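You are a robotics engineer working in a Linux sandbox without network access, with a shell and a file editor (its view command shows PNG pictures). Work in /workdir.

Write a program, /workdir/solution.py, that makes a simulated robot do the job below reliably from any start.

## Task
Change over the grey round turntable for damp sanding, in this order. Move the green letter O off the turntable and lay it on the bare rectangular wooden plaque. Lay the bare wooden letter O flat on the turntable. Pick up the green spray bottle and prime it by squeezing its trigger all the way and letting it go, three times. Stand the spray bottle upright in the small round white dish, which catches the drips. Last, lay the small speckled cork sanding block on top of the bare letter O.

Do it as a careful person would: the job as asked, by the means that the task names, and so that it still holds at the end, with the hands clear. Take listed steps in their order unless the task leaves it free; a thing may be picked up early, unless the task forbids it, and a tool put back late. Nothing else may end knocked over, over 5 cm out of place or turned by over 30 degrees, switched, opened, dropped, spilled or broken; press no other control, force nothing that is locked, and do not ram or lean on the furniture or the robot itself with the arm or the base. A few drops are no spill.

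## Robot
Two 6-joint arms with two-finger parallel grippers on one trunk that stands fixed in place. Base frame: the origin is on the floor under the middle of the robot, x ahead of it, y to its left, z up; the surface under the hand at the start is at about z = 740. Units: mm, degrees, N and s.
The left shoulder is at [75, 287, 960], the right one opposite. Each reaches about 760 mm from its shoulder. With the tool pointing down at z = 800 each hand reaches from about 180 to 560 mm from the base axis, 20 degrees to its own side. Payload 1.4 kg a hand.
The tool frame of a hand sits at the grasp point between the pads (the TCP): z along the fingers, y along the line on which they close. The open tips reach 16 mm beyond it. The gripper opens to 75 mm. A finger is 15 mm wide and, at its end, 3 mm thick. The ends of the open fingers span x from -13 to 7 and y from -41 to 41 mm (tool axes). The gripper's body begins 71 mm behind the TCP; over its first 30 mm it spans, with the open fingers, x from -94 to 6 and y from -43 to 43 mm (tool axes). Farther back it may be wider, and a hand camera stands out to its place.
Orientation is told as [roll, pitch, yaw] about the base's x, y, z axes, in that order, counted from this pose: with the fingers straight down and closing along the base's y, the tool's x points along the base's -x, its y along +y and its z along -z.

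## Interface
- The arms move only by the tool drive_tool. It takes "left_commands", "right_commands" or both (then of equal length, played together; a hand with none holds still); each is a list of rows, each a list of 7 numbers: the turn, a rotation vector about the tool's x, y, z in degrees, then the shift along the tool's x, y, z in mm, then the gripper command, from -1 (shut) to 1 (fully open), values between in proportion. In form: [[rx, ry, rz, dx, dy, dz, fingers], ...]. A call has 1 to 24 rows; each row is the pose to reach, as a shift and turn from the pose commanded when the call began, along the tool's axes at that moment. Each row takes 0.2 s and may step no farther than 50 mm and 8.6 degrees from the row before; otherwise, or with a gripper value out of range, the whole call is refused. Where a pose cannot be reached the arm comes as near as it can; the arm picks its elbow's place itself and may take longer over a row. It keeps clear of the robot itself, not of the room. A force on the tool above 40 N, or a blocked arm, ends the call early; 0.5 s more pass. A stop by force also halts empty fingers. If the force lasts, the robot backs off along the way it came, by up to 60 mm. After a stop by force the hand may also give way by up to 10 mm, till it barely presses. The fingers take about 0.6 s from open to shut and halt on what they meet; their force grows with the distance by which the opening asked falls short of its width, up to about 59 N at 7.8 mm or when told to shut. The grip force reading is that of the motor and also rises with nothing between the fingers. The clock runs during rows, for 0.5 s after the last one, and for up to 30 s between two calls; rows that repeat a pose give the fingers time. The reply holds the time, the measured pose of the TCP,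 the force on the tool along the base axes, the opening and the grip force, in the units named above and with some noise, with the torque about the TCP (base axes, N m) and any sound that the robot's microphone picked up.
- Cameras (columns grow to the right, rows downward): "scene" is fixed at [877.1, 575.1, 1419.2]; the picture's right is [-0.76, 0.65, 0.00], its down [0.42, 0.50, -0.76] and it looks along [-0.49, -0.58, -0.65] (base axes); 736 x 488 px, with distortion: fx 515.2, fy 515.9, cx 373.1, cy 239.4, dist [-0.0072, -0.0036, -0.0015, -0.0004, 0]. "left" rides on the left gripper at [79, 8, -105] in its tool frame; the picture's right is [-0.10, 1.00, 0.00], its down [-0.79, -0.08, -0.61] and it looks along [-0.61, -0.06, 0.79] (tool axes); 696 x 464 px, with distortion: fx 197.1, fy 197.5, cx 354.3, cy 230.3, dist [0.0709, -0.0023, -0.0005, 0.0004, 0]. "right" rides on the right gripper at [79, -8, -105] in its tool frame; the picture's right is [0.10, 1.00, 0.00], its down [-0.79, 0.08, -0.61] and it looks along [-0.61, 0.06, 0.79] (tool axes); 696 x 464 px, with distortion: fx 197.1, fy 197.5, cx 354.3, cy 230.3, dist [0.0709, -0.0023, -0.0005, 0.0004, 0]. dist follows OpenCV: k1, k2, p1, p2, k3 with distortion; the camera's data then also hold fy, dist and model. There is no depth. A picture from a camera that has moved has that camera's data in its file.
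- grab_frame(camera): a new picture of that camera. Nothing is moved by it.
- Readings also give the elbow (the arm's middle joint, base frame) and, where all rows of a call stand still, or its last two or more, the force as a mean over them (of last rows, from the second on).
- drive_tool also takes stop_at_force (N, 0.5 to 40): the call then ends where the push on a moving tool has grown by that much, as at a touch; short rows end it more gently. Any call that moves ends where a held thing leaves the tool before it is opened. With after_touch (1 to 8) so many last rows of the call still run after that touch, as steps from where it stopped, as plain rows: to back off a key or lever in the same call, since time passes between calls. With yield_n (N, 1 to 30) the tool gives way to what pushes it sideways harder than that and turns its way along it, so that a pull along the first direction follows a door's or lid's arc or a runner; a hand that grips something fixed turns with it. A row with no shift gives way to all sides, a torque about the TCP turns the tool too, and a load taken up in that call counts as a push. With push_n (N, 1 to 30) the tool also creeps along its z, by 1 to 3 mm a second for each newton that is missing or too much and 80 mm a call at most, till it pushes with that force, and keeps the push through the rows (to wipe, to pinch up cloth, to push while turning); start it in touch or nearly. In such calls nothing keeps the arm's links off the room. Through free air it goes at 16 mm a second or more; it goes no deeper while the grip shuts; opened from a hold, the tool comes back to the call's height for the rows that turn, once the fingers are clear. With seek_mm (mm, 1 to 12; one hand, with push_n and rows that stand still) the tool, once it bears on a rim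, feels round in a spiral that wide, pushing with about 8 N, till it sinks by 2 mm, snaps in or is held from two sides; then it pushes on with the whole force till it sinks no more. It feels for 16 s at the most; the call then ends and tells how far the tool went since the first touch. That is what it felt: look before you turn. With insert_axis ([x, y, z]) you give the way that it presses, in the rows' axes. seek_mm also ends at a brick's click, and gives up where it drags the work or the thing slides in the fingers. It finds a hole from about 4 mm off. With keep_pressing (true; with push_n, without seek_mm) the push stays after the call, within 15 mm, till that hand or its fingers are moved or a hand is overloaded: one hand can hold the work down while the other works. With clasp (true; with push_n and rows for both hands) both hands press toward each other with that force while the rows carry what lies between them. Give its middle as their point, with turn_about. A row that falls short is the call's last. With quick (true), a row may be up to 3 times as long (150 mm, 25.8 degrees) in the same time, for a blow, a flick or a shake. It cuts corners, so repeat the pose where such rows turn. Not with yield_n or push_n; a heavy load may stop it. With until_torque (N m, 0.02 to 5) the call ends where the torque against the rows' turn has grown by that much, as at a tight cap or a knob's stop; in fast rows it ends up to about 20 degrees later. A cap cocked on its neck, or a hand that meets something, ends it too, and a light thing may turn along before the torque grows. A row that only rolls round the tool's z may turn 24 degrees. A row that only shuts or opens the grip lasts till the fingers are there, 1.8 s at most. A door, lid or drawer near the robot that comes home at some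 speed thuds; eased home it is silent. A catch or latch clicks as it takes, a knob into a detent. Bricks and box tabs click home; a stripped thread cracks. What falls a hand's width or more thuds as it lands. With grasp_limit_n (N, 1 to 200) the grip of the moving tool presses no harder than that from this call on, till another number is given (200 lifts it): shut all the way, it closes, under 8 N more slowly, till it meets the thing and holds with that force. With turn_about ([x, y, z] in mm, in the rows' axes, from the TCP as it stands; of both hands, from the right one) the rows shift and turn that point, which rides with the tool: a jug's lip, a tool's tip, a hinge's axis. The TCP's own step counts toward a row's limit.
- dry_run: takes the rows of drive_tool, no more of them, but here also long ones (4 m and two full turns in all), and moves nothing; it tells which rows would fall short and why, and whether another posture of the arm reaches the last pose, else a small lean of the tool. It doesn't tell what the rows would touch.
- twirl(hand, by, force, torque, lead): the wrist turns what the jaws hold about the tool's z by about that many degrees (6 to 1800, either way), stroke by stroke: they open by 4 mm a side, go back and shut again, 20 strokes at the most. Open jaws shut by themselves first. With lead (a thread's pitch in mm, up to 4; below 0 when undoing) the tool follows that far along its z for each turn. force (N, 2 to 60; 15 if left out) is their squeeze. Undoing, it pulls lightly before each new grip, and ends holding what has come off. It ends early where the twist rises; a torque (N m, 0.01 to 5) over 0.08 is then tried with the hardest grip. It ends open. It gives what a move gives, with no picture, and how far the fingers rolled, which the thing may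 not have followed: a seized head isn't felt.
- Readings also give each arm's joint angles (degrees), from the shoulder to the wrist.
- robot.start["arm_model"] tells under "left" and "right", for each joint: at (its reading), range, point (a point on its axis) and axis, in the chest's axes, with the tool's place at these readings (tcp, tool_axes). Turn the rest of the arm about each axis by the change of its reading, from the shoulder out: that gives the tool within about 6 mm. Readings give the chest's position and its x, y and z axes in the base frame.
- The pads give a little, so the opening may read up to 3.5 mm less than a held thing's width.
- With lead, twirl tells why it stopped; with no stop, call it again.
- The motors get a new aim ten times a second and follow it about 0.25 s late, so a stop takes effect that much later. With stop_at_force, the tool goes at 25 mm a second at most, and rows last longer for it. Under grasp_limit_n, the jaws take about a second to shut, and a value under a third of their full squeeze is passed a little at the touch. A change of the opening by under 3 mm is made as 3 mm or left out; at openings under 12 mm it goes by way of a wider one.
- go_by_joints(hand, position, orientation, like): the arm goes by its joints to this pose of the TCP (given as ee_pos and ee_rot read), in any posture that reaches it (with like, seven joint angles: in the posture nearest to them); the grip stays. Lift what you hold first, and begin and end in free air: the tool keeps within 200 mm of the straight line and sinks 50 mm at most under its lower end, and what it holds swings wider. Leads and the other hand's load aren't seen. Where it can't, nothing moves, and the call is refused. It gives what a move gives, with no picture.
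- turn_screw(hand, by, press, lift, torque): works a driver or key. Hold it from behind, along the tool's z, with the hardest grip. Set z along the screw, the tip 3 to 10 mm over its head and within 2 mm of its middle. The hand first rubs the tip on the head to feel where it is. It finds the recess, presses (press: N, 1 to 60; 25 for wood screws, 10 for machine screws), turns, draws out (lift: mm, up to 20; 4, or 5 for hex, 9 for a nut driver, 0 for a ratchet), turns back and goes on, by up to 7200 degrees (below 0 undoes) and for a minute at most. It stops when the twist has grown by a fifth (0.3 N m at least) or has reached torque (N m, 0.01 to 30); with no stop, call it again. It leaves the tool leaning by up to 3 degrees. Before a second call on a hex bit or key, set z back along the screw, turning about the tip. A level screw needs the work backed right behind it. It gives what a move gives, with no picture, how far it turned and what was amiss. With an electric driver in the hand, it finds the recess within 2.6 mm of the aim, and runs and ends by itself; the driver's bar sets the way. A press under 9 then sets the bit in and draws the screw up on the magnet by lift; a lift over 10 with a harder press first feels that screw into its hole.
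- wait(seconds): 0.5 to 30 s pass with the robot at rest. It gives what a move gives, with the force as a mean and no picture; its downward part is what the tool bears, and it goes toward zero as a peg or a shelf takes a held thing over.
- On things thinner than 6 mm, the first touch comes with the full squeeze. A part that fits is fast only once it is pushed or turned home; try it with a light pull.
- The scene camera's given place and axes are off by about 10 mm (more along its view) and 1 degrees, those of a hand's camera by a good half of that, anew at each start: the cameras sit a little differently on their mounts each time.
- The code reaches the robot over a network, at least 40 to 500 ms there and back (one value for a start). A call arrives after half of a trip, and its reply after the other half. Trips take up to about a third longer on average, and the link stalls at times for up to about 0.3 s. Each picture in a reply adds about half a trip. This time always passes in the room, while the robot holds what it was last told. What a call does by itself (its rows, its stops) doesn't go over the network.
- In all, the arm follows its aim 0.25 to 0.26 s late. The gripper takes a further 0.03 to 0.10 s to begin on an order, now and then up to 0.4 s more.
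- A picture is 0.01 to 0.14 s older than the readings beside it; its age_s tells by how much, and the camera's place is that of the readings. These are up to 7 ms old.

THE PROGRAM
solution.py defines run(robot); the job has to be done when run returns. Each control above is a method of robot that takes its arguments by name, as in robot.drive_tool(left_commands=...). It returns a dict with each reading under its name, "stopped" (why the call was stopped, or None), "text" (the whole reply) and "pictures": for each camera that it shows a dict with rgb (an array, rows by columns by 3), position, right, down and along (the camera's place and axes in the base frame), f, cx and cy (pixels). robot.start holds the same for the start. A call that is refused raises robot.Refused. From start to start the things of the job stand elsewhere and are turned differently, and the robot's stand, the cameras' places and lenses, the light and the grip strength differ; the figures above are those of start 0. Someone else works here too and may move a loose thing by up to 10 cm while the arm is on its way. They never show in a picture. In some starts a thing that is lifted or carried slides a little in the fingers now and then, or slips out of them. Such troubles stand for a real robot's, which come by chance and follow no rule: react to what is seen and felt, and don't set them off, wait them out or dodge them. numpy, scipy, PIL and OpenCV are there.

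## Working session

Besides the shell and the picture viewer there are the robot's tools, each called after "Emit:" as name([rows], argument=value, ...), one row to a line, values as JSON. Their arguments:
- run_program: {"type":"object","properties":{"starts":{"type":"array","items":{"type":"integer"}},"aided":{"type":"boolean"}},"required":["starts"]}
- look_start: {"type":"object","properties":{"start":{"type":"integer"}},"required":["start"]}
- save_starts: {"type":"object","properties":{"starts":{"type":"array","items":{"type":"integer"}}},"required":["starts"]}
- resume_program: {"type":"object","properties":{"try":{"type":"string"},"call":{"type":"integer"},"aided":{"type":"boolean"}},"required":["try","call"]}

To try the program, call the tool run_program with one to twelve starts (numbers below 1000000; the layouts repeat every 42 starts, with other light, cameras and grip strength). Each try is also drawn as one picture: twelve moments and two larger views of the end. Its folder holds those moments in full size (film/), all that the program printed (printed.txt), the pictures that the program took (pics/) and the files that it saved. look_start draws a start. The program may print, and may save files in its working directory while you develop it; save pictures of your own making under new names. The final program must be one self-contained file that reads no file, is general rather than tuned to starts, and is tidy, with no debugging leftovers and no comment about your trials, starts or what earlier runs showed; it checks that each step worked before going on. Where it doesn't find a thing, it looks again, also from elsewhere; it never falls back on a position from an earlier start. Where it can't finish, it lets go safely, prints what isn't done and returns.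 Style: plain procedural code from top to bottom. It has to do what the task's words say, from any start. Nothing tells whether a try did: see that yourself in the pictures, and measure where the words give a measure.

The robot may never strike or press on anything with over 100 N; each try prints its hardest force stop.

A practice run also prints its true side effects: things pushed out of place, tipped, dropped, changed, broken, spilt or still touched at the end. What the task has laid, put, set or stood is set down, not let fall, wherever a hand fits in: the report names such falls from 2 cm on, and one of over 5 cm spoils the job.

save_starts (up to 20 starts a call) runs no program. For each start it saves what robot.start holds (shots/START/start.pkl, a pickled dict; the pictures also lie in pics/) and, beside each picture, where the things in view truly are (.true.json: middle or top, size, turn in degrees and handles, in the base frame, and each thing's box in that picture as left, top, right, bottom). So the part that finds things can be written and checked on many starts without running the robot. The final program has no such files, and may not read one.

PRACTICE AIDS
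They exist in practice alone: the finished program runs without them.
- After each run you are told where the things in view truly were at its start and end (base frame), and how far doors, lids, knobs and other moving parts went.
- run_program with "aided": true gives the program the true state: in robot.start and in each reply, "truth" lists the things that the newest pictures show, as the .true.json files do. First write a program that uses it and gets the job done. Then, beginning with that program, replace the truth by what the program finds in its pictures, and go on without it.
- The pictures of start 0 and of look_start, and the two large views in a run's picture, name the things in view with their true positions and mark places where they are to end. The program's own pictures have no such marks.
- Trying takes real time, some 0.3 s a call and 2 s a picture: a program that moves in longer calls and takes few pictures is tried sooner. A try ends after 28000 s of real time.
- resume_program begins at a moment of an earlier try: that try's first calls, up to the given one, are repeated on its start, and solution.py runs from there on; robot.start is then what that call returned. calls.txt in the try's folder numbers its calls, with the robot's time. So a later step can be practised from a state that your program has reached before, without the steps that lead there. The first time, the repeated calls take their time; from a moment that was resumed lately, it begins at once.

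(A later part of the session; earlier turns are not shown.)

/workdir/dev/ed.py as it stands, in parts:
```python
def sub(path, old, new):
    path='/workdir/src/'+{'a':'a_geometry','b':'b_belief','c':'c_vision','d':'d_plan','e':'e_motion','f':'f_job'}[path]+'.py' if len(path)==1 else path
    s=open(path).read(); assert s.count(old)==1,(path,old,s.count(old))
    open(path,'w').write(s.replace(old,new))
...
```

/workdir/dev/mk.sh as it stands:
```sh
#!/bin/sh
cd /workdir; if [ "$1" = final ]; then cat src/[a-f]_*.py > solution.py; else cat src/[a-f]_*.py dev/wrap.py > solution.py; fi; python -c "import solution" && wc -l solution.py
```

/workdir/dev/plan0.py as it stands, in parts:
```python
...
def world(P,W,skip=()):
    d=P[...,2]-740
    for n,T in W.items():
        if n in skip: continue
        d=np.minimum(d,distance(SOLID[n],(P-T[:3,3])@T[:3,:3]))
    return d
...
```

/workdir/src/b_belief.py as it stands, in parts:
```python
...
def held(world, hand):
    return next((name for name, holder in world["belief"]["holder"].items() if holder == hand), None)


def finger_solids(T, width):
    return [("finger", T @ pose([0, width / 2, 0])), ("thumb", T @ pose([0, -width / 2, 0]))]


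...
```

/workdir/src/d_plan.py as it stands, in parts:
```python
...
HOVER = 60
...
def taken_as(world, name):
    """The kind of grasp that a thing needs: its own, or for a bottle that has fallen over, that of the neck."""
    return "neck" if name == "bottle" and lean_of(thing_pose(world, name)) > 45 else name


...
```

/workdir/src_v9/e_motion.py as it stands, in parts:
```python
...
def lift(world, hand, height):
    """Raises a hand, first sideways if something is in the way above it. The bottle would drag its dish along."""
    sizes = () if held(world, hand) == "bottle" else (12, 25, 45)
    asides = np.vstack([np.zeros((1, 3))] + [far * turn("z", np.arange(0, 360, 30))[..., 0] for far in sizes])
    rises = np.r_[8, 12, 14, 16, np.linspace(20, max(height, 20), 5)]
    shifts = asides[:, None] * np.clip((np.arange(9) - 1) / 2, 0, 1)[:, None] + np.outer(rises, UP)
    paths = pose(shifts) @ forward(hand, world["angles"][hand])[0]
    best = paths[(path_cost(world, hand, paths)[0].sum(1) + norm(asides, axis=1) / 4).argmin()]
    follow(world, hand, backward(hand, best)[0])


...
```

```bash
cd /workdir; cat src/f_job.py; cat dev/wrap.py
```

```text
# ---------------------------------------------------------------- taking and laying

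STROKES = 3
PULLED = 38, 54  # the opening across the collar and a trigger that is pulled all the way


def home_in(world, hand, target, way, tolerance, names, cameras):
    """Brings a tool in line with target(), which each picture makes surer, and a short way before it."""
    for count in range(6):
        glide(world, hand, pose(way) @ target())
        for camera in cameras * (count % 2 == 0):
            look(world, camera, names)
        T, now = target(), tool_pose(world, hand)
        miss = norm(np.cross(T[:3, 3] - now[:3, 3], unit(way)))
        if miss < tolerance * (1 + 0.2 * count) and apart(T, now)[1] < 2 + 0.4 * count:
            return
        if miss > 35:
            break
    raise RuntimeError(f"the {hand} hand did not come in line with the {names[-1]}")


def pick(world, hand, name, grasp):
    """Grips a thing and lifts it. The hand comes from above, or along its fingers to see more of a tall thing."""
    park(world, OTHER[hand])
    planned, opening = thing_pose(world, name), OPENINGS[taken_as(world, name)]
    way = -1.3 * (planned @ grasp)[:3, 2]
    if name != "bottle" or posture_cost(world, hand, planned @ grasp, 75, obstacles(world, name), HOVER * way) > 12:
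        way = UP
    travel(world, hand, pose(HOVER * way) @ planned @ grasp)
    set_fingers(world, hand, opening)
    if name not in look(world, hand, [name]):
        look(world, "scene", [name])
    if lost(world, name) or np.max(apart(planned, thing_pose(world, name))) > 16:
        raise RuntimeError(f"the {name} is not where it was")
    world["failed grasps"][name].append(grasp)
    home_in(world, hand, lambda: thing_pose(world, name) @ grasp, 35 * way, 3, [name], [hand])
    world["touched"].add(name)
    if feel(world, hand, thing_pose(world, name) @ grasp) > 7:
        raise RuntimeError(f"the fingers did not get down round the {name}")
    set_fingers(world, hand, 0)
    if not -7 < world["width"][hand] - WIDTHS[name] < 12:
        set_fingers(world, hand, opening)
        raise RuntimeError(f"the fingers missed the {name}")
    world["taken at"][hand], world["attempts"] = tool_pose(world, hand), 0
    hold = inv(squared(inv(thing_pose(world, name)) @ tool_pose(world, hand)))
    world["belief"] = with_thing(world["belief"], name, hold, GRIPPED, hand)
    lift(world, hand, HOVER - 10 if taken_as(world, name) == name else 150)
    world["failed grasps"][name].pop()
    look(world, "scene" if name == "bottle" else hand, [name])


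def best_end(world, hand, name, ends, inertia):
    """Of some poses for a held thing, the one that suits the way it is held, or None.

    Where reach is short it may come down a little aslant, and pivots level between the pads.
    """
    grasp, now = inv(world["belief"]["place"][name]), thing_pose(world, name)
    change = norm(ends[0][:, :2, 3] - now[:2, 3], axis=1) + 2 * apart(ends[0], now)[1]
    slants = np.array([0, -3, 3] if name == "bottle" else [0, -4, 4, -8, 8])
    poses = ends[0] @ twist(np.outer(slants, [0, 0, 0, *grasp[:3, 1]]))[:, None]
    cost = np.concatenate([laying_cost(world, hand, name, grasp[None], (slanted, ends[1])) for slanted in poses])
    cost = cost + inertia * change + np.abs(slants)[:, None]
    return poses.reshape(-1, 4, 4)[cost.argmin()] if np.isfinite(cost.min(initial=np.inf)) else None


def set_down(world, hand, name, ends, target=None):
    """Lays a held thing in one of the poses that ends() gives. Returns False if none is in reach.

    On a free spot, a flat thing that has slid round in the fingers may touch down early with one end.
    """
    world["attempts"] += 1
    slack = {"dish": 4, None: 7 if name == "bottle" else 12 * world["attempts"]}.get(target, 7)
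    names = [name, target] if target else [name]
    cameras = ["scene", OTHER[hand]] if target == "dish" else ["scene" if name == "bottle" else hand]

    def base():
        return thing_pose(world, target) if target else np.eye(4)

    for count in range(4):
        end = best_end(world, hand, name, ends(), 0.03 if count else 0.002)
        if end is None:
            return False
        if count and np.max(apart(raised(end, HOVER), thing_pose(world, name))) < 22:
            break
        park(world, OTHER[hand])
        travel(world, hand, raised(end, HOVER) @ inv(world["belief"]["place"][name]))
        look(world, cameras[0], names)
        locate(world, *names[1:])
    if target == "dish":
        watch_bottle(world, OTHER[hand])
    end = inv(base()) @ end

    def tool_goal():
        return base() @ end @ inv(world["belief"]["place"][name])

    for height, tolerance in {"dish": [(33, 2.5), (11, 1.5)], "plaque": [(45, 2.5)]}.get(target, [(33, 4)]):
        home_in(world, hand, tool_goal, height * UP, tolerance, names, cameras)
    if feel(world, hand, raised(tool_goal(), 3)) < (6 if target == "dish" else 14):
        glide(world, hand, raised(tool_goal(), -13), 3, easing=True)
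    if target == "dish":
        look(world, OTHER[hand], names)
    floor = (base() @ end)[2, 3]
    if apply(thing_pose(world, name), LOADS[name])[:, 2].min() > floor + slack:
        raise RuntimeError(f"the {name} met something before it was down")
    if thing_pose(world, name)[2, 3] < floor - 9:
        world["off table"] = np.maximum(world["off table"], 60 - norm(FIELD[..., :2] - (base() @ end)[:2, 3], axis=-1))
        raise RuntimeError(f"the {name} found no rest")
    let_go(world, hand, level(thing_pose(world, name), floor))
    return True


def let_go(world, hand, T=None):
    """Takes the strain out of the arm, so that it does not spring, then opens the fingers and draws them away."""
    name = held(world, hand)
    under_head = name == "bottle" and inv(world["belief"]["place"][name])[2, 3] < 175
    count_as_put_down(world, name, T)
    drive(world, hand, [forward(hand, world["angles"][hand])[0]] * 2)
    set_fingers(world, hand, min(75, world["width"][hand] + (40 if name == "bottle" and not under_head else 20)))
    tool = tool_pose(world, hand)
    glide(world, hand, tool @ pose(-HOVER * UP) if under_head else raised(tool, HOVER))
    look(world, hand, [name])


def put_back(world, hand):
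    """Sets a held thing down where it was taken, the way it is held, and distrusts that grasp."""
    name = held(world, hand)
    world["failed grasps"][name].append(inv(world["belief"]["place"][name]))
    travel(world, hand, raised(world["taken at"][hand], HOVER))
    feel(world, hand, world["taken at"][hand])
    glide(world, hand, raised(tool_pose(world, hand), -8), 3, easing=True)
    let_go(world, hand)


def put_aside(world, hand, name, spot=None):
    """Sets a held thing on a free spot: the one given, else the nearest, else the one it came from."""
    def ends():
        poses, cost = free_spots(world, name)
        return poses, cost + np.max(apart(poses, thing_pose(world, name) if spot is None else spot), 0) / 10

    if not set_down(world, hand, name, ends):
        put_back(world, hand)


def put_down_all(world, but=None):
    for hand in SIDE:
        if held(world, hand) not in (None, but):
            put_aside(world, hand, held(world, hand))


def take(world, name, onward_cost):
    """Picks a thing up in a way that suits its next use, after shifting it if need be. Returns the hand."""
    for _ in range(3):
        _, hand, grasp, spot = plan(world, name, onward_cost)
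        if hand is None:
            break
        pick(world, hand, name, grasp)
        if spot is None:
            return hand
        put_aside(world, hand, name, spot)
        locate(world, name)
    raise RuntimeError(f"no grasp of the {name} will do")


def stand_bottle(world, find_spots):
    """Stands the bottle on the best of some spots."""
    locate(world, "bottle")
    spots = find_spots(world, "bottle")
    hand = take(world, "bottle", cheapest_laying(world, "bottle", spots))
    put_aside(world, hand, "bottle", best_end(world, hand, "bottle", spots, 0.002))
    locate(world, "bottle")


def right_bottle(world):
    """Stands the bottle up again if it has fallen over, which a hand's camera has to bear out."""
    if "bottle" not in world["touched"] or any(world["belief"]["holder"].values()):
        return
    locate(world, "bottle")
    if taken_as(world, "bottle") == "neck":
        middle = thing_pose(world, "bottle") @ pose(120 * UP)
        study(world, go_and_see(world, SIDE, nearness([middle], 70))[0], ["bottle"])
    if taken_as(world, "bottle") == "neck":
        stand_bottle(world, free_spots)


def push_on(world, name, target):
    """Pushes an O that had to be laid well short of its target's middle farther on."""
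    gain, hand, first, last, pushed = best_push(world, name, target)
    if gain < 10:
        return
    park(world, OTHER[hand])
    set_fingers(world, hand, 0)
    travel(world, hand, raised(thing_pose(world, name) @ first, HOVER))
    home_in(world, hand, lambda: thing_pose(world, name) @ first, 35 * UP, 3, [name], [hand])
    T = thing_pose(world, name)
    if feel(world, hand, T @ first) < 7 and feel(world, hand, T @ last) < 12:
        count_as_put_down(world, name, T @ pushed)
    glide(world, hand, T @ first)
    glide(world, hand, raised(T @ first, HOVER))
    set_fingers(world, hand, 75)
    look(world, hand, [name])
    locate(world, target, name)


def rests_on(world, name, target):
    """Whether a thing has been laid on its target, not let fall there, and lies well.

    The lean allowed grows a little with many tries, and so that a thing once passed is left alone.
    """
    if world["belief"]["holder"][name] or not world["layings"][name]:
        return False
    lean, T = lean_of(thing_pose(world, name)), inv(thing_pose(world, target)) @ thing_pose(world, name)
    room = {"plaque": (70, 45), "turntable": (55, 55), "dish": (12, 12), "bare O": (28, 35)}[target]
    upright = lean < max(5, 2 + 1.5 * world["layings"][name]) + 2.5 * (name in world["passed"])
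    return upright and abs(T[2, 3] - TOPS[target]) < 7 and (np.abs(T[:2, 3]) < room).all()


def bring(world, name, target):
    """Lays a thing on its target, unless it lies well there already, and sees that it stays.

    A hold with which that has failed twice is given up for a new one.
    """
    put_down_all(world, but=name if world["attempts"] < 2 else None)
    hand = world["belief"]["holder"][name]
    if not hand:
        locate(world, target, name)
        if rests_on(world, name, target):
            return
        if not (world["strokes"] or world["bottle aside"]) and bottle_in_the_way(world, name, target):
            stand_bottle(world, spots_out_of_the_way)
            world["bottle aside"] = True
        hand = take(world, name, cheapest_laying(world, name, goals(world, name, target)))
    if not set_down(world, hand, name, lambda: goals(world, name, target, fine=True), target):
        put_aside(world, hand, name)
        raise RuntimeError(f"the {name} has to be held in another way")
    world["layings"][name] += 1
    locate(world, target, name)
    if target == "plaque" and rests_on(world, name, target):
        push_on(world, name, target)
    if not rests_on(world, name, target):
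        world["aim off"][name] += 25 * thing_pose(world, name)[:3, 2] * [1, 1, 0]  # it leans away from what it rides on
        raise RuntimeError(f"the {name} does not rest well on the {target}")
    world["passed"].add(name)


# ---------------------------------------------------------------- priming

def squeeze_trigger(world, hand):
    """Pulls the trigger and lets it go. Tells whether it went all the way and came back."""
    widths = []
    for opening in (0, 75):
        world["opening"][hand] = opening
        drive(world, hand, [world["aim"][hand]] * 6)
        widths.append(world["width"][hand])
    return PULLED[0] < widths[0] < PULLED[1] and widths[1] > 70


def prime(world):
    """One hand holds the bottle up by its head while the other works the trigger."""
    holder = world["belief"]["holder"]["bottle"]
    if not holder:
        locate(world, "dish", "bottle")
        standing = cheapest_laying(world, "bottle", goals(world, "bottle", "dish"))
        holder = take(world, "bottle", lambda arm, grasps: (priming_options(world, arm, grasps)[0]
                                                            + np.minimum(standing(arm, grasps), REGRASP + 2)))
    hand, grasp = OTHER[holder], inv(world["belief"]["place"]["bottle"])
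    cost, place, squeeze = (column[0] for column in priming_options(world, holder, grasp[None]))
    if not np.isfinite(cost):
        put_aside(world, holder, "bottle")
        raise RuntimeError("the bottle has to be held in another way")
    park(world, hand)
    travel(world, holder, place @ grasp)
    look(world, "scene", ["bottle"])

    def tool_goal():
        return thing_pose(world, "bottle") @ squeeze

    set_fingers(world, hand, 75)
    travel(world, hand, tool_goal() @ pose([0, 0, -RUN_IN]))
    look(world, hand, ["bottle"])
    try:
        home_in(world, hand, tool_goal, -42 * tool_goal()[:3, 2], 2.5, ["bottle"], [hand])
        while world["strokes"] < STROKES:
            if feel(world, hand, tool_goal()) > 7:
                raise RuntimeError("the fingers did not get round the trigger")
            if not squeeze_trigger(world, hand):
                raise RuntimeError("the trigger was not pulled all the way")
            world["strokes"] += 1
    finally:
        set_fingers(world, hand, 75)
        glide(world, hand, tool_pose(world, hand) @ pose([0, 0, -RUN_IN]))
    look(world, hand, ["bottle"])


# ---------------------------------------------------------------- the job

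def get_clear(world):
    """After trouble: fingers let go of what they grip by mistake, and a hand that is low among the things comes up."""
    for hand in SIDE:
        if not held(world, hand) and world["width"][hand] > world["opening"][hand] + 5:
            set_fingers(world, hand, min(75, world["width"][hand] + 24))
        gap = path_cost(world, hand, forward(hand, world["angles"][hand][None])[0])[1]
        if tool_pose(world, hand)[2, 3] < HIGH and gap < 15:
            lift(world, hand, 45)


def persist(world, tries, step, *arguments):
    """Tries a step until it works, and tells whether it did."""
    for count in range(tries):
        try:
            if count:
                get_clear(world)
                right_bottle(world)
            step(world, *arguments)
            return True
        except (RuntimeError, ValueError, world["robot"].Refused) as trouble:
            print("Trouble:", trouble)
    return False


def rest(world):
    """Sets down whatever is held, where it came from if nothing else works, and takes both hands clear."""
    persist(world, 2, put_down_all)
    for hand in SIDE:
        if held(world, hand):
            put_back(world, hand)
        park(world, hand)


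def check_all(world):
    """With the hands out of the way, sees that everything is still in its place, and puts it back if not."""
    rest(world)
    for name, target in PLACES.items():
        bring(world, name, target)


def first_world(robot):
    """All that the program keeps: the belief, the arms' readings and commands, maps, and what has been done."""
    aims = {hand: read_pose(robot.start, hand) for hand in SIDE}
    pictures = robot.start["pictures"]
    world = {"robot": robot, "belief": first_belief(), "angles": {}, "width": {}, "aim": aims,
             "opening": dict.fromkeys(SIDE, 75), "parked": set(), "touched": set(), "dropped": set(),
             "passed": set(), "taken at": {}, "attempts": 0, "strokes": 0, "bottle aside": False,
             "aim off": {name: np.zeros(3) for name in THINGS},
             "mount": {hand: inv(aims[hand]) @ picture_pose(pictures[hand]) for hand in SIDE},
             "layings": dict.fromkeys(THINGS, 0), "credit": dict.fromkeys(THINGS, 0),
             "witnesses": {name: set() for name in THINGS},
             "failed grasps": {name: [] for name in THINGS}, "dice": np.random.default_rng(0),
             **dict.fromkeys(("clutter gap", "outside", "off table"), np.zeros(FIELD.shape[:2]))}
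    note(world, robot.start)
    world["views"] = [prepare(world, camera, pictures[camera]) for camera in ("scene", *SIDE)]
    world["last angles"] = dict(world["angles"])
    return world


PLACES = {"green O": "plaque", "bare O": "turntable", "bottle": "dish", "block": "bare O"}
STEPS = [("find the things", survey),
         ("lay the green O on the plaque", bring, "green O", "plaque"),
         ("lay the bare O on the turntable", bring, "bare O", "turntable"),
         ("prime the bottle", prime),
         ("stand the bottle in the dish", bring, "bottle", "dish"),
         ("lay the block on the bare O", bring, "block", "bare O"),
         ("check that all of it holds", check_all)]


def run(robot):
    world = first_world(robot)
    todo = list(STEPS)
    while todo and persist(world, 7, *todo[0][1:]):
        todo.pop(0)
    persist(world, 3, rest)
    print("Not done: " + "; ".join(step[0] for step in todo) if todo else "The turntable is changed over.")


# ================= development wrapper
import sys, pickle, time, copy, traceback
_N={'green O':'ring letter','bare O':'bare oh letter','plaque':'bare plaque','block':'sanding block','dish':'mixing dish','turntable':'banding wheel top','bottle':'water mister'}
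_LOG=[]; _SNAP=[]; _T={'truth':None,'time':0,'calls':0,'pic':None}
np.set_printoptions(precision=1,suppress=True,linewidth=220)
def _log(*a): _LOG.append('%3d %5.1f '%(_T['calls'],_T['time'])+' '.join(str(x) for x in a))
_SLIPS=[]
def _slip(robot,f,k,kw):
    w=_T.get('world')
    if not _SLIPS or not w or k!='drive_tool': return
    h='left' if 'left_commands' in kw else 'right'; n=held(w,h); rows=kw[h+'_commands']
    fr=sys._getframe(); names=[]
    while fr: names.append(fr.f_code.co_name); fr=fr.f_back
    if 'rng' not in _T:
        _T['rng']=np.random.default_rng(int(abs(sum(robot.start['left_ee_pos']))*10)); _T['when']={x:_T['rng'].choice(['lift','travel']) for x in _SLIPS}
    if n in _SLIPS and _T['when'][n] in names and len(rows)>5:
        _SLIPS.remove(n); m=int(_T['rng'].integers(len(rows)//3,len(rows)))
        f(**{h+'_commands':rows[:m]}); f(**{h+'_commands':[[0]*6+[min(1,w['width'][h]/37.5-1+0.25)]]*2}); r=f(**{h+'_commands':[[0]*6+[-1]]*2}); _T['calls']+=2
        _log('!! FORCED DROP',n,_T['when'][n],m,len(rows))
        return {**r,'stopped':'the held thing left the tool'}
class _Robot:
    def __init__(s,r): s.r=r; s.start=r.start; s.Refused=r.Refused; _T['truth']=r.start.get('truth')
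    def __getattr__(s,k):
        f=getattr(s.r,k)
        def g(**kw):
            _T['calls']+=1
            r=_slip(s.r,f,k,kw) or f(**kw); _T['time']=r.get('time_s',_T['time'])
            if k=='grab_frame': _T['truth']=r.get('truth'); _T['pic']=r['pictures'][kw['camera']]
            elif k=='drive_tool' or r['stopped']:
                h='left' if 'left_commands' in kw or kw.get('hand')=='left' else 'right'
                snd=r['text'][r['text'].find('sound'):][:80].replace('\n',' ') if 'sound' in r['text'] else ''
                _log('     ',k[:5],h[0],len(kw.get(h+'_commands',[])),np.array(r[h+'_ee_pos']),'w',r[h+'_width'],'f',r[h+'_finger_force'],np.array(r[h+'_contact_force']),(r['stopped'] or '')[:70],snd,*[l[:260] for l in r['text'].split('\n') if 'reach' in l or 'short' in l])
            return r
        return g
def _errs(world):
    if not _T['truth']: return ''
    out=''
    things=_T['truth']['things'] if isinstance(_T['truth'],dict) else _T['truth']
    d={t['name']:t for t in things}; E={}
    for k,n in _N.items():
        if n in d and k in world['belief']['place']:
            t=d[n]; c=np.array(t.get('centre',t.get('top')))
            m={'bottle':[-8.7,0,112.5],'turntable':[0,0,58],'dish':[0,0,14],'plaque':[0,0,9]}.get(k,[0,0,15.3])
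            T=thing_pose(world,k); E[k]=(apply(T,np.array([m],float))[0]-c,t,T)
    if not E: return ''
    common=np.median([e[0] for e in E.values()],0); out='(%.0f,%.0f,%.0f)'%tuple(common)
    for k,(e,t,T) in E.items():
        e=e-common
        if norm(e)>3 or world['belief']['holder'][k] or t.get('tilt',0)>2: out+=' %s(%.0f,%.0f,%.0f%s)'%(k[:3],*e,' t%s/%.0f'%(t.get('tilt'),np.degrees(np.arccos(min(1,T[2,2])))) if world['belief']['holder'][k] or t.get('tilt') else '')
    if 'small spray bottle trigger' in d and d['small spray bottle trigger']['now']>0.5: out+=' trig %s'%d['small spray bottle trigger']['now']
    if 'banding wheel head' in d and abs(d['banding wheel head']['now']-_T.get('wheel',0))>1.5: _T['wheel']=d['banding wheel head']['now']; out+=' WHEEL %s'%_T['wheel']
    return out
_prepare=prepare
def prepare(world,camera,picture):
    v=_prepare(world,camera,picture); v['raw']={**picture,'rgb':cv2.imencode('.jpg',picture['rgb'],[1,98,cv2.IMWRITE_JPEG_SAMPLING_FACTOR,cv2.IMWRITE_JPEG_SAMPLING_FACTOR_444])[1]}; v['truth']=_T['truth']; return v
_study=study
def study(world,view,wanted=(),jury=()):
    anywhere=bool(jury)
    snap=copy.deepcopy({k:v for k,v in world.items() if k not in('robot','views','clutter gap','outside','off table','dice')})
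    snap['angles'],snap['width']=view['angles'],view['width']
    t=time.process_time(); seen=_study(world,view,wanted,jury)
    _SNAP.append({'world':snap,'camera':view['camera'],'wanted':list(wanted),'anywhere':anywhere,'truth':view['truth'],'pic':view['raw'],'after':world['belief'],'call':_T['calls']})
    new=[n[:3] for n in THINGS if n in snap['belief']['place'] and np.max(apart(snap['belief']['place'][n],world['belief']['place'][n])[0])>12]
    _log('look#%d'%(len(_SNAP)-1),view['camera'],' '.join(n[:3]+('?' if n not in seen else '') for n in wanted),'|',' '.join(n[:3] for n in seen),'|','JUMP %s'%new if new else '',_errs(world),'%.1fs'%(time.process_time()-t))
    return seen
def _trace(name,show=lambda a,r:''):
    f=globals()[name]
    def g(*a,**k):
        t=time.process_time()
        try: r=f(*a,**k)
        except Exception as e: _log('!!',name,repr(e)[:150]); raise
        _log('<',name,[x for x in a[1:] if isinstance(x,str)],show(a,r),'%.1fs'%(time.process_time()-t)); return r
    globals()[name]=g
def _d(T):
    z=T[:3,2]; return '%s h%.0f t%.0f'%(T[:3,3],np.degrees(np.arctan2(z[1],z[0])),np.degrees(np.arccos(np.clip(-z[2],-1,1))))
_trace('plan',lambda a,r:'cost %.1f %s %s spot %s'%(r[0],r[1],r[2] is not None and _d(thing_pose(a[0],a[1])@r[2]),r[3] is not None and r[3][:3,3]))
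_trace('home_in',lambda a,r:'miss %s %.1fdeg'%(tool_pose(a[0],a[1])[:3,3]-a[2]()[:3,3]-a[3],apart(a[2](),tool_pose(a[0],a[1]))[1]))
_trace('glide',lambda a,r:'miss %s %.1fdeg'%(tool_pose(a[0],a[1])[:3,3]-a[2][:3,3],apart(a[2],tool_pose(a[0],a[1]))[1]))
_trace('travel',lambda a,r:_d(a[2])+' miss %s'%(tool_pose(a[0],a[1])[:3,3]-a[2][:3,3]))
_trace('route',lambda a,r:'n %d gap %.0f'%(len(r),path_cost(a[0],a[1],forward(a[1],r)[0])[1].min()))
_trace('calibrate',lambda a,r:'%s %s'%(a[0]['belief']['error'][SLOT[a[1]]][9:],np.array([q for q,_ in fit(a[0]['belief'],r,FINGERS,False)[1].values()])*10))
for _n in ('unfold','pick','set_down','lift','locate','squeeze_trigger','get_clear'): _trace(_n,lambda a,r:r if r is not None else '')
_JOINTS=[]
_follow=follow
def follow(world,hand,corners):
    q0=world['angles'][hand]; _follow(world,hand,corners); n=held(world,hand)
    _JOINTS.append((_T['calls'],hand,q0,world['angles'][hand],backward(hand,world['aim'][hand])[0],n,world['belief']['place'].get(n),sys._getframe(1).f_code.co_name))
_trace('watch_bottle')
_trace('best_push',lambda a,r:'gain %.0f %s %s seat %s -> %s'%(r[0],r[1],_d(thing_pose(a[0],a[1])@r[3]),(inv(thing_pose(a[0],a[2]))@thing_pose(a[0],a[1]))[:2,3],(inv(thing_pose(a[0],a[2]))@thing_pose(a[0],a[1])@r[4])[:2,3]))
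_trace('push_on',lambda a,r:'seat %s'%(inv(thing_pose(a[0],a[2]))@thing_pose(a[0],a[1]))[:2,3])
_first_world=first_world
def first_world(robot):
    _T['world']=_first_world(robot); return _T['world']
_run=run
def run(robot):
    try: _run(_Robot(robot))
    except Exception: print(traceback.format_exc()[-1500:])
    open('log.txt','w').write('\n'.join(_LOG)+'\n')
    w=_T['world']; pickle.dump({'snaps':_SNAP,'joints':_JOINTS,'maps':{k:w[k] for k in('clutter gap','outside','off table')}},open('snaps.pkl','wb'))
_EARLY={}
_let_go=let_go
def let_go(world,hand,T=None):
    n=held(world,hand); fr=sys._getframe(1)
    if _EARLY.get(n) and fr.f_code.co_name=='set_down' and fr.f_locals['target']:
        _EARLY[n]-=1; _log('!! FORCED EARLY',n); raise RuntimeError(f"the {n} met something before it was down")
    _let_go(world,hand,T)
_TOPPLE=1   # 1: topple test only, 2: topple at first bottle pick within the whole job
def _topple(world,hand):
    _T['toppled']=True
    B=level(thing_pose(world,'bottle'),TABLE); opts=[]
    rng=np.random.default_rng(int(abs(B[0,3]*7)))
    for s in (1,-1):
        L=pose([0,0,24])@B@pose([0,-s*25,0],turn('x',s*90))
        P=apply(L,LOADS['bottle'])
        opts.append((min(20,distance(obstacles(world,'bottle'),P).min(),clutter_gap(world,P).min())-max(0,charted(world['off table'],P).max()-60)/3+rng.uniform(0,10),s))
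    s=max(opts)[1]
    G=pose([0,0,12])@B@pose([0,0,0],turn('x',s*27))@inv(world['belief']['place']['bottle'])
    glide(world,hand,G); count_as_put_down(world,'bottle'); set_fingers(world,hand,75)
    glide(world,hand,raised(tool_pose(world,hand),70)); world['dropped'].add('bottle')
    _log('!! FORCED TOPPLE',s,opts)
    raise RuntimeError('the bottle was toppled for practice')
_pick=pick
def pick(world,hand,name,grasp):
    _pick(world,hand,name,grasp)
    if _TOPPLE and name=='bottle' and not _T.get('toppled'): _topple(world,hand)
def _test(world):
    if not _T.get('toppled'):
        locate(world,'bottle'); take(world,'bottle',cheapest_laying(world,'bottle',free_spots(world,'bottle')))
    put_down_all(world)
    locate(world,'bottle')
    if lean_of(thing_pose(world,'bottle'))>10: raise RuntimeError('still down')
if _TOPPLE==1: STEPS=STEPS[:1]+[('topple test',_test)]
```

```bash
cd /workdir; cp dev/final_v9.py solution.py; ls runs | tail -8; cat dev/lg.sh; cat dev/ed.py; awk 'length>120{print FILENAME": "FNR}' src/*.py; dev/lg.sh 057_start3070 60 200 all | cut -c1-200 | grep -v "go_by" | head -90
```

```text
056_start3061
056_start3062
057_start3061
057_start3063
057_start3064
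057_start3065
057_start3069
057_start3070
#!/bin/sh
# usage: lg.sh run from to [all]
f=$(ls /workdir/runs/$1/log.txt)
awk -v a=${2:-0} -v b=${3:-9999} '$1>=a && $1<=b' $f | { if [ -n "$4" ]; then grep -v '< route'; else grep -v -e '< route' -e '< lift' -e '< glide' -e '< locate' -e '< get_clear' | awk '$3!="drive" || /stopped|sound/'; fi; } | sed -e 's/  */ /g' -e "s/'//g" -e 's/ [0-9]\.[0-9]s$//' -e 's/\[ /[/g' | cut -c1-${W:-170}
def sub(path, old, new):
    path='/workdir/src/'+{'a':'a_geometry','b':'b_belief','c':'c_vision','d':'d_plan','e':'e_motion','f':'f_job'}[path]+'.py' if len(path)==1 else path
    s=open(path).read(); assert s.count(old)==1,(path,old,s.count(old))
    open(path,'w').write(s.replace(old,new))
def between(path, first, last, new):
    """replace from the start of `first` up to (not including) `last`"""
    path='/workdir/src/'+{'a':'a_geometry','b':'b_belief','c':'c_vision','d':'d_plan','e':'e_motion','f':'f_job'}[path]+'.py' if len(path)==1 else path
    s=open(path).read(); assert s.count(first)==1,(first,s.count(first)); i=s.index(first); j=s.index(last,i+1) if last else len(s)
    open(path,'w').write(s[:i]+new+s[j:])
 60 133.3 look#32 scene bot | tur gre bot bar dis pla blo | (-2,3,-0) tur(2,0,3)
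 60 133.3 < locate [bottle]
 60 133.3 < plan [bottle] cost 0.0 left [481.1 172.6 954.9] h-34 t25 spot False
 62 139.4 drive l 17 [459. 187.3 1034.2] w 75.0 f 0.1 [-6.6 1.7 -3.7] 
 62 139.4 < travel [left] [453.8 191.3 1025.6] h-34 t25 miss [1. 0.9 -0.9]
 63 140.9 drive l 2 [459. 186.9 1034.3] w 70.0 f 0.1 [-4.2 1.5 -1.6] 
 65 142.2 look#33 left bot | tur gre bot bar dis pla blo | (-2,3,-0) tur(2,0,3)
 66 145.1 drive l 5 [470.1 173.1 1004.4] w 70.0 f 0.0 [0.9 0.1 1.8] 
 66 145.1 < glide [left] miss [1.3 -0.8 0.2] 0.5deg
 68 146.3 look#34 left bot | tur gre bot bar dis pla blo | (-2,3,-0) tur(2,-0,3)
 68 146.3 < home_in [left] miss [2.2 -1. -0.2] 0.7deg
 69 150.6 drive l 12 [484.9 164.1 957. ] w 70.0 f 0.2 [0.4 0.7 1.9] 
 69 150.6 < glide [left] miss [0.1 1.6 -6.2] 0.2deg
 70 151.8 drive l 2 [482.7 161.4 961.3] w 70.0 f 0.0 [0.7 0.5 -1.6] 
 70 151.8 < glide [left] miss [-2. -0.9 -1.8] 0.6deg
 71 153.3 drive l 2 [483.3 161.5 961.9] w 23.8 f 51.0 [1.5 0.7 0.8] 
 72 155.8 drive l 9 [483.1 161.2 1009.9] w 23.8 f 50.3 [-9.7 3.1 -10.8] 
 72 155.8 < lift [left]
 74 157.0 look#35 scene bot | tur gre bot bar dis pla blo | (-2,3,-0) tur(2,0,3) bot(0,0,2 t1/0)
 74 157.0 < pick [left, bottle]
 75 161.4 drive l 15 [540.3 246.2 949.9] w 23.8 f 51.0 [-10.8 -1.8 -7.8] 
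 75 161.4 < glide [left] miss [0.8 -1.1 4.7] 0.4deg
 76 163.2 drive l 2 [538.5 238.7 955.8] w 75.0 f 0.1 [-2.7 -0.5 -2.5] 
 77 165.8 drive l 9 [593.9 243.1 972.3] w 75.0 f 0.0 [-19.3 -3. -10.1] stopped in row 9 (left hand): the force on the tool passed its limit a 
 77 165.8 !! glide RuntimeError(the left arm stopped in row 9 (left hand): the force on the tool passed its limit at 40 N (the readings are from after the stop); the co
 78 166.9 drive l 9 [592.3 242.7 948.3] w 75.0 f 0.1 [3.6 0.6 -1.7] stopped in row 2 (left hand): the force on the tool passed its limit a 
 78 166.9 !! lift RuntimeError(the left arm stopped in row 2 (left hand): the force on the tool passed its limit at 40 N (the readings are from after the stop); the co
 78 166.9 !! get_clear RuntimeError(the left arm stopped in row 2 (left hand): the force on the tool passed its limit at 40 N (the readings are from after the stop); the 
 79 168.2 drive l 9 [596.5 241.8 952.5] w 75.0 f 0.0 [-1.8 -0.6 -0.5] stopped in row 4 (left hand): the force on the tool passed its limit a 
 79 168.2 !! lift RuntimeError(the left arm stopped in row 4 (left hand): the force on the tool passed its limit at 40 N (the readings are from after the stop); the co
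 79 168.2 !! get_clear RuntimeError(the left arm stopped in row 4 (left hand): the force on the tool passed its limit at 40 N (the readings are from after the stop); the 
 80 169.4 drive l 9 [597.6 242.1 922.3] w 75.0 f 0.0 [11. 1.8 1.3] stopped in row 3 (left hand): the force on the tool passed its limit a 
 80 169.4 !! lift RuntimeError(the left arm stopped in row 3 (left hand): the force on the tool passed its limit at 40 N (the readings are from after the stop); the co
 80 169.4 !! get_clear RuntimeError(the left arm stopped in row 3 (left hand): the force on the tool passed its limit at 40 N (the readings are from after the stop); the 
 81 172.0 drive l 9 [595. 258.4 981.7] w 75.0 f 0.0 [-9. -2.4 -4.4] 
 81 172.0 < lift [left]
 81 172.0 < get_clear []
 82 173.5 wait r 0 [227.7 -522.5 1056.2] w 75.0 f 0.0 [-0.7 0.5 0.2] stopped (left hand): the force on the tool passed its limit at 40 N (t 
 85 175.9 look#36 scene bot | tur gre bot bar dis pla blo | JUMP [bot, dis] (-1,3,-1) tur(1,0,3) bot(0,8,-4 t95/95)
 85 175.9 < locate [bottle]
 87 185.6 drive l 18 [424.1 211.7 1027.3] w 75.0 f 0.0 [4.1 -1.3 2.8] 
 87 185.6 < travel [left] [421.8 222. 1015. ] h3 t33 miss [-0.3 -0.7 1.8]
 89 186.8 look#37 left bot | tur gre bot dis pla blo | (-2,3,-1) tur(1,-0,3) bot(0,3,0 t95/95)
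 91 188.8 look#38 scene bot | tur gre bot bar dis pla blo | (-2,3,-1) tur(1,0,3) bot(0,3,0 t95/95)
 91 188.8 < locate [bottle]
 91 188.8 < plan [bottle] cost inf None False spot False
 91 188.8 < get_clear []
 93 191.6 look#39 scene bot | tur gre bot bar dis pla blo | (-2,3,-1) tur(1,0,3) bot(0,3,0 t95/95)
 93 191.6 < locate [bottle]
 95 195.9 drive l 8 [464.9 320.9 1026.1] w 75.0 f 0.1 [-5.3 -1.8 -3. ] 
 95 195.9 < travel [left] [460.9 323.2 1017.3] h-5 t31 miss [-0.7 -0.1 -0.7]
 97 197.1 look#40 left bot | tur gre bot dis pla blo | (-2,3,-1) tur(1,-0,3) bot(0,2,0 t95/95)
 99 199.0 look#41 scene bot | tur gre bot bar dis pla blo | (-2,3,-1) tur(2,0,3) bot(0,2,0 t95/95)
 99 199.0 < locate [bottle]
 99 199.0 < plan [bottle] cost 30.8 left [610.2 300.9 760.6] h29 t15 spot False
101 205.7 drive l 18 [614.2 299. 826.7] w 75.0 f 0.1 [-15.1 -0.7 -0.2] 
101 205.7 < travel [left] [610.2 300.9 820.6] h29 t15 miss [-0.5 1.1 1.4]
102 207.0 drive l 2 [615.2 297.9 826. ] w 52.1 f 0.0 [-8.5 0.3 -0.4] 
104 208.2 look#42 left bot | bot dis | (-2,3,-1) tur(2,0,3) bot(0,3,0 t95/95)
105 210.4 drive l 3 [615.4 298.2 800.3] w 52.1 f 0.1 [-11.4 -1.4 0.7] 
105 210.4 < glide [left] miss [-0.8 0.9 -2.3] 0.7deg
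107 211.6 look#43 left bot | bot dis | (-2,3,-1) tur(2,0,3) bot(0,3,0 t95/95)
107 211.6 < home_in [left] miss [-0.8 0.2 -2.1] 0.5deg
108 214.8 drive l 9 [615.5 298.8 767.2] w 52.1 f 0.1 [0.1 -0.2 3.3] 
108 214.8 < glide [left] miss [-0.6 1.1 -0.4] 0.2deg
109 216.1 drive l 2 [615.3 298.4 766.8] w 27.7 f 51.3 [4.8 -0.3 2.6] 
110 218.8 drive l 10 [605.9 299.7 892.8] w 27.7 f 51.2 [-3.7 -0.3 -5.4] 
110 218.8 < lift [left]
112 221.4 wait r 0 [227.7 -522.5 1056.2] w 75.0 f 0.1 [0.2 0.1 0.1] stopped (left hand): the force on the tool passed its limit at 40 N (t 
115 223.8 look#44 scene bot | tur gre bot bar dis pla blo | (-1,3,-1) bot(0,-7,7 t96/96)
115 223.8 < pick [left, bottle]
156 263.6 < travel [left] [724.1 174.1 954.2] h-40 t105 miss [0.3 1.5 0.8]
158 264.8 look#45 scene bot | tur gre bot bar dis pla blo | (-1,3,-1) tur(1,0,3) bot(1,4,-1 t3/2)
160 266.8 look#46 scene | tur gre bot bar dis pla blo | (-1,3,-1) tur(1,0,3) bot(1,4,-1 t3/2)
160 266.8 < locate []
165 272.2 < glide [left] miss [-0.5 -0.8 0.7] 0.3deg
167 273.5 look#47 scene bot | tur gre bot bar dis pla blo | (-1,3,-1) tur(1,0,3) bot(0,5,-1 t3/3)
167 273.5 < home_in [left] miss [-0.7 0.4 -0.3] 0.3deg
175 281.5 < glide [left] miss [-0.3 -1.7 -1.4] 0.4deg
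176 283.2 drive l 5 [713.5 173.1 902.8] w 27.7 f 51.1 [0. 0.2 2.6] 
176 283.2 < glide [left] miss [1.6 1.4 7.2] 0.9deg
177 284.3 drive l 2 [713.5 173.4 903.8] w 27.7 f 50.9 [-3.6 -1.1 1.2] 
178 285.6 drive l 2 [713.4 173.1 903.8] w 47.6 f 0.0 [-2.4 -0.9 1.7] 
179 288.0 drive l 8 [674.9 208.2 885. ] w 47.6 f 0.0 [6.4 -1.2 -1.6] 
179 288.0 < glide [left] miss [4.8 -2.4 -2.2] 3.1deg
181 289.2 look#48 left bot | bot | (-1,3,-1) tur(2,0,3) bot(-2,4,1)
181 289.2 < set_down [left, bottle] True
184 293.2 look#49 scene bot | tur gre bot bar dis pla blo | (-1,3,-1) tur(1,0,3)
184 293.2 < locate [bottle]
186 295.0 look#50 scene bot | tur gre bot bar dis pla blo | (-1,3,-1) tur(1,0,3)
```

```bash
cd /workdir; cat > /tmp/e1.py <<'E'
import sys; sys.path.insert(0,'dev')
from ed import *
sub('b','''def finger_solids(T, width):''','''def by_the_neck(world, hand):
    """Whether a hand holds the bottle below its head."""
    return held(world, hand) == "bottle" and inv(world["belief"]["place"]["bottle"])[2, 3] < 175


def finger_solids(T, width):''')
sub('e','''    sizes = () if held(world, hand) == "bottle" else (12, 25, 45)''','''    sizes = () if held(world, hand) == "bottle" and not by_the_neck(world, hand) else (12, 25, 45)''')
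sub('f','''    lift(world, hand, HOVER - 10 if taken_as(world, name) == name else 150)''','''    lift(world, hand, 2 * HOVER if by_the_neck(world, hand) else HOVER - 10)''')
sub('f','''    name = held(world, hand)
    under_head = name == "bottle" and inv(world["belief"]["place"][name])[2, 3] < 175
''','''    name, under_head = held(world, hand), by_the_neck(world, hand)
''')
sub('dev/wrap.py','_TOPPLE=1 ','_TOPPLE=2 ')
E
python /tmp/e1.py; dev/mk.sh
```

```text
2085 solution.py
```

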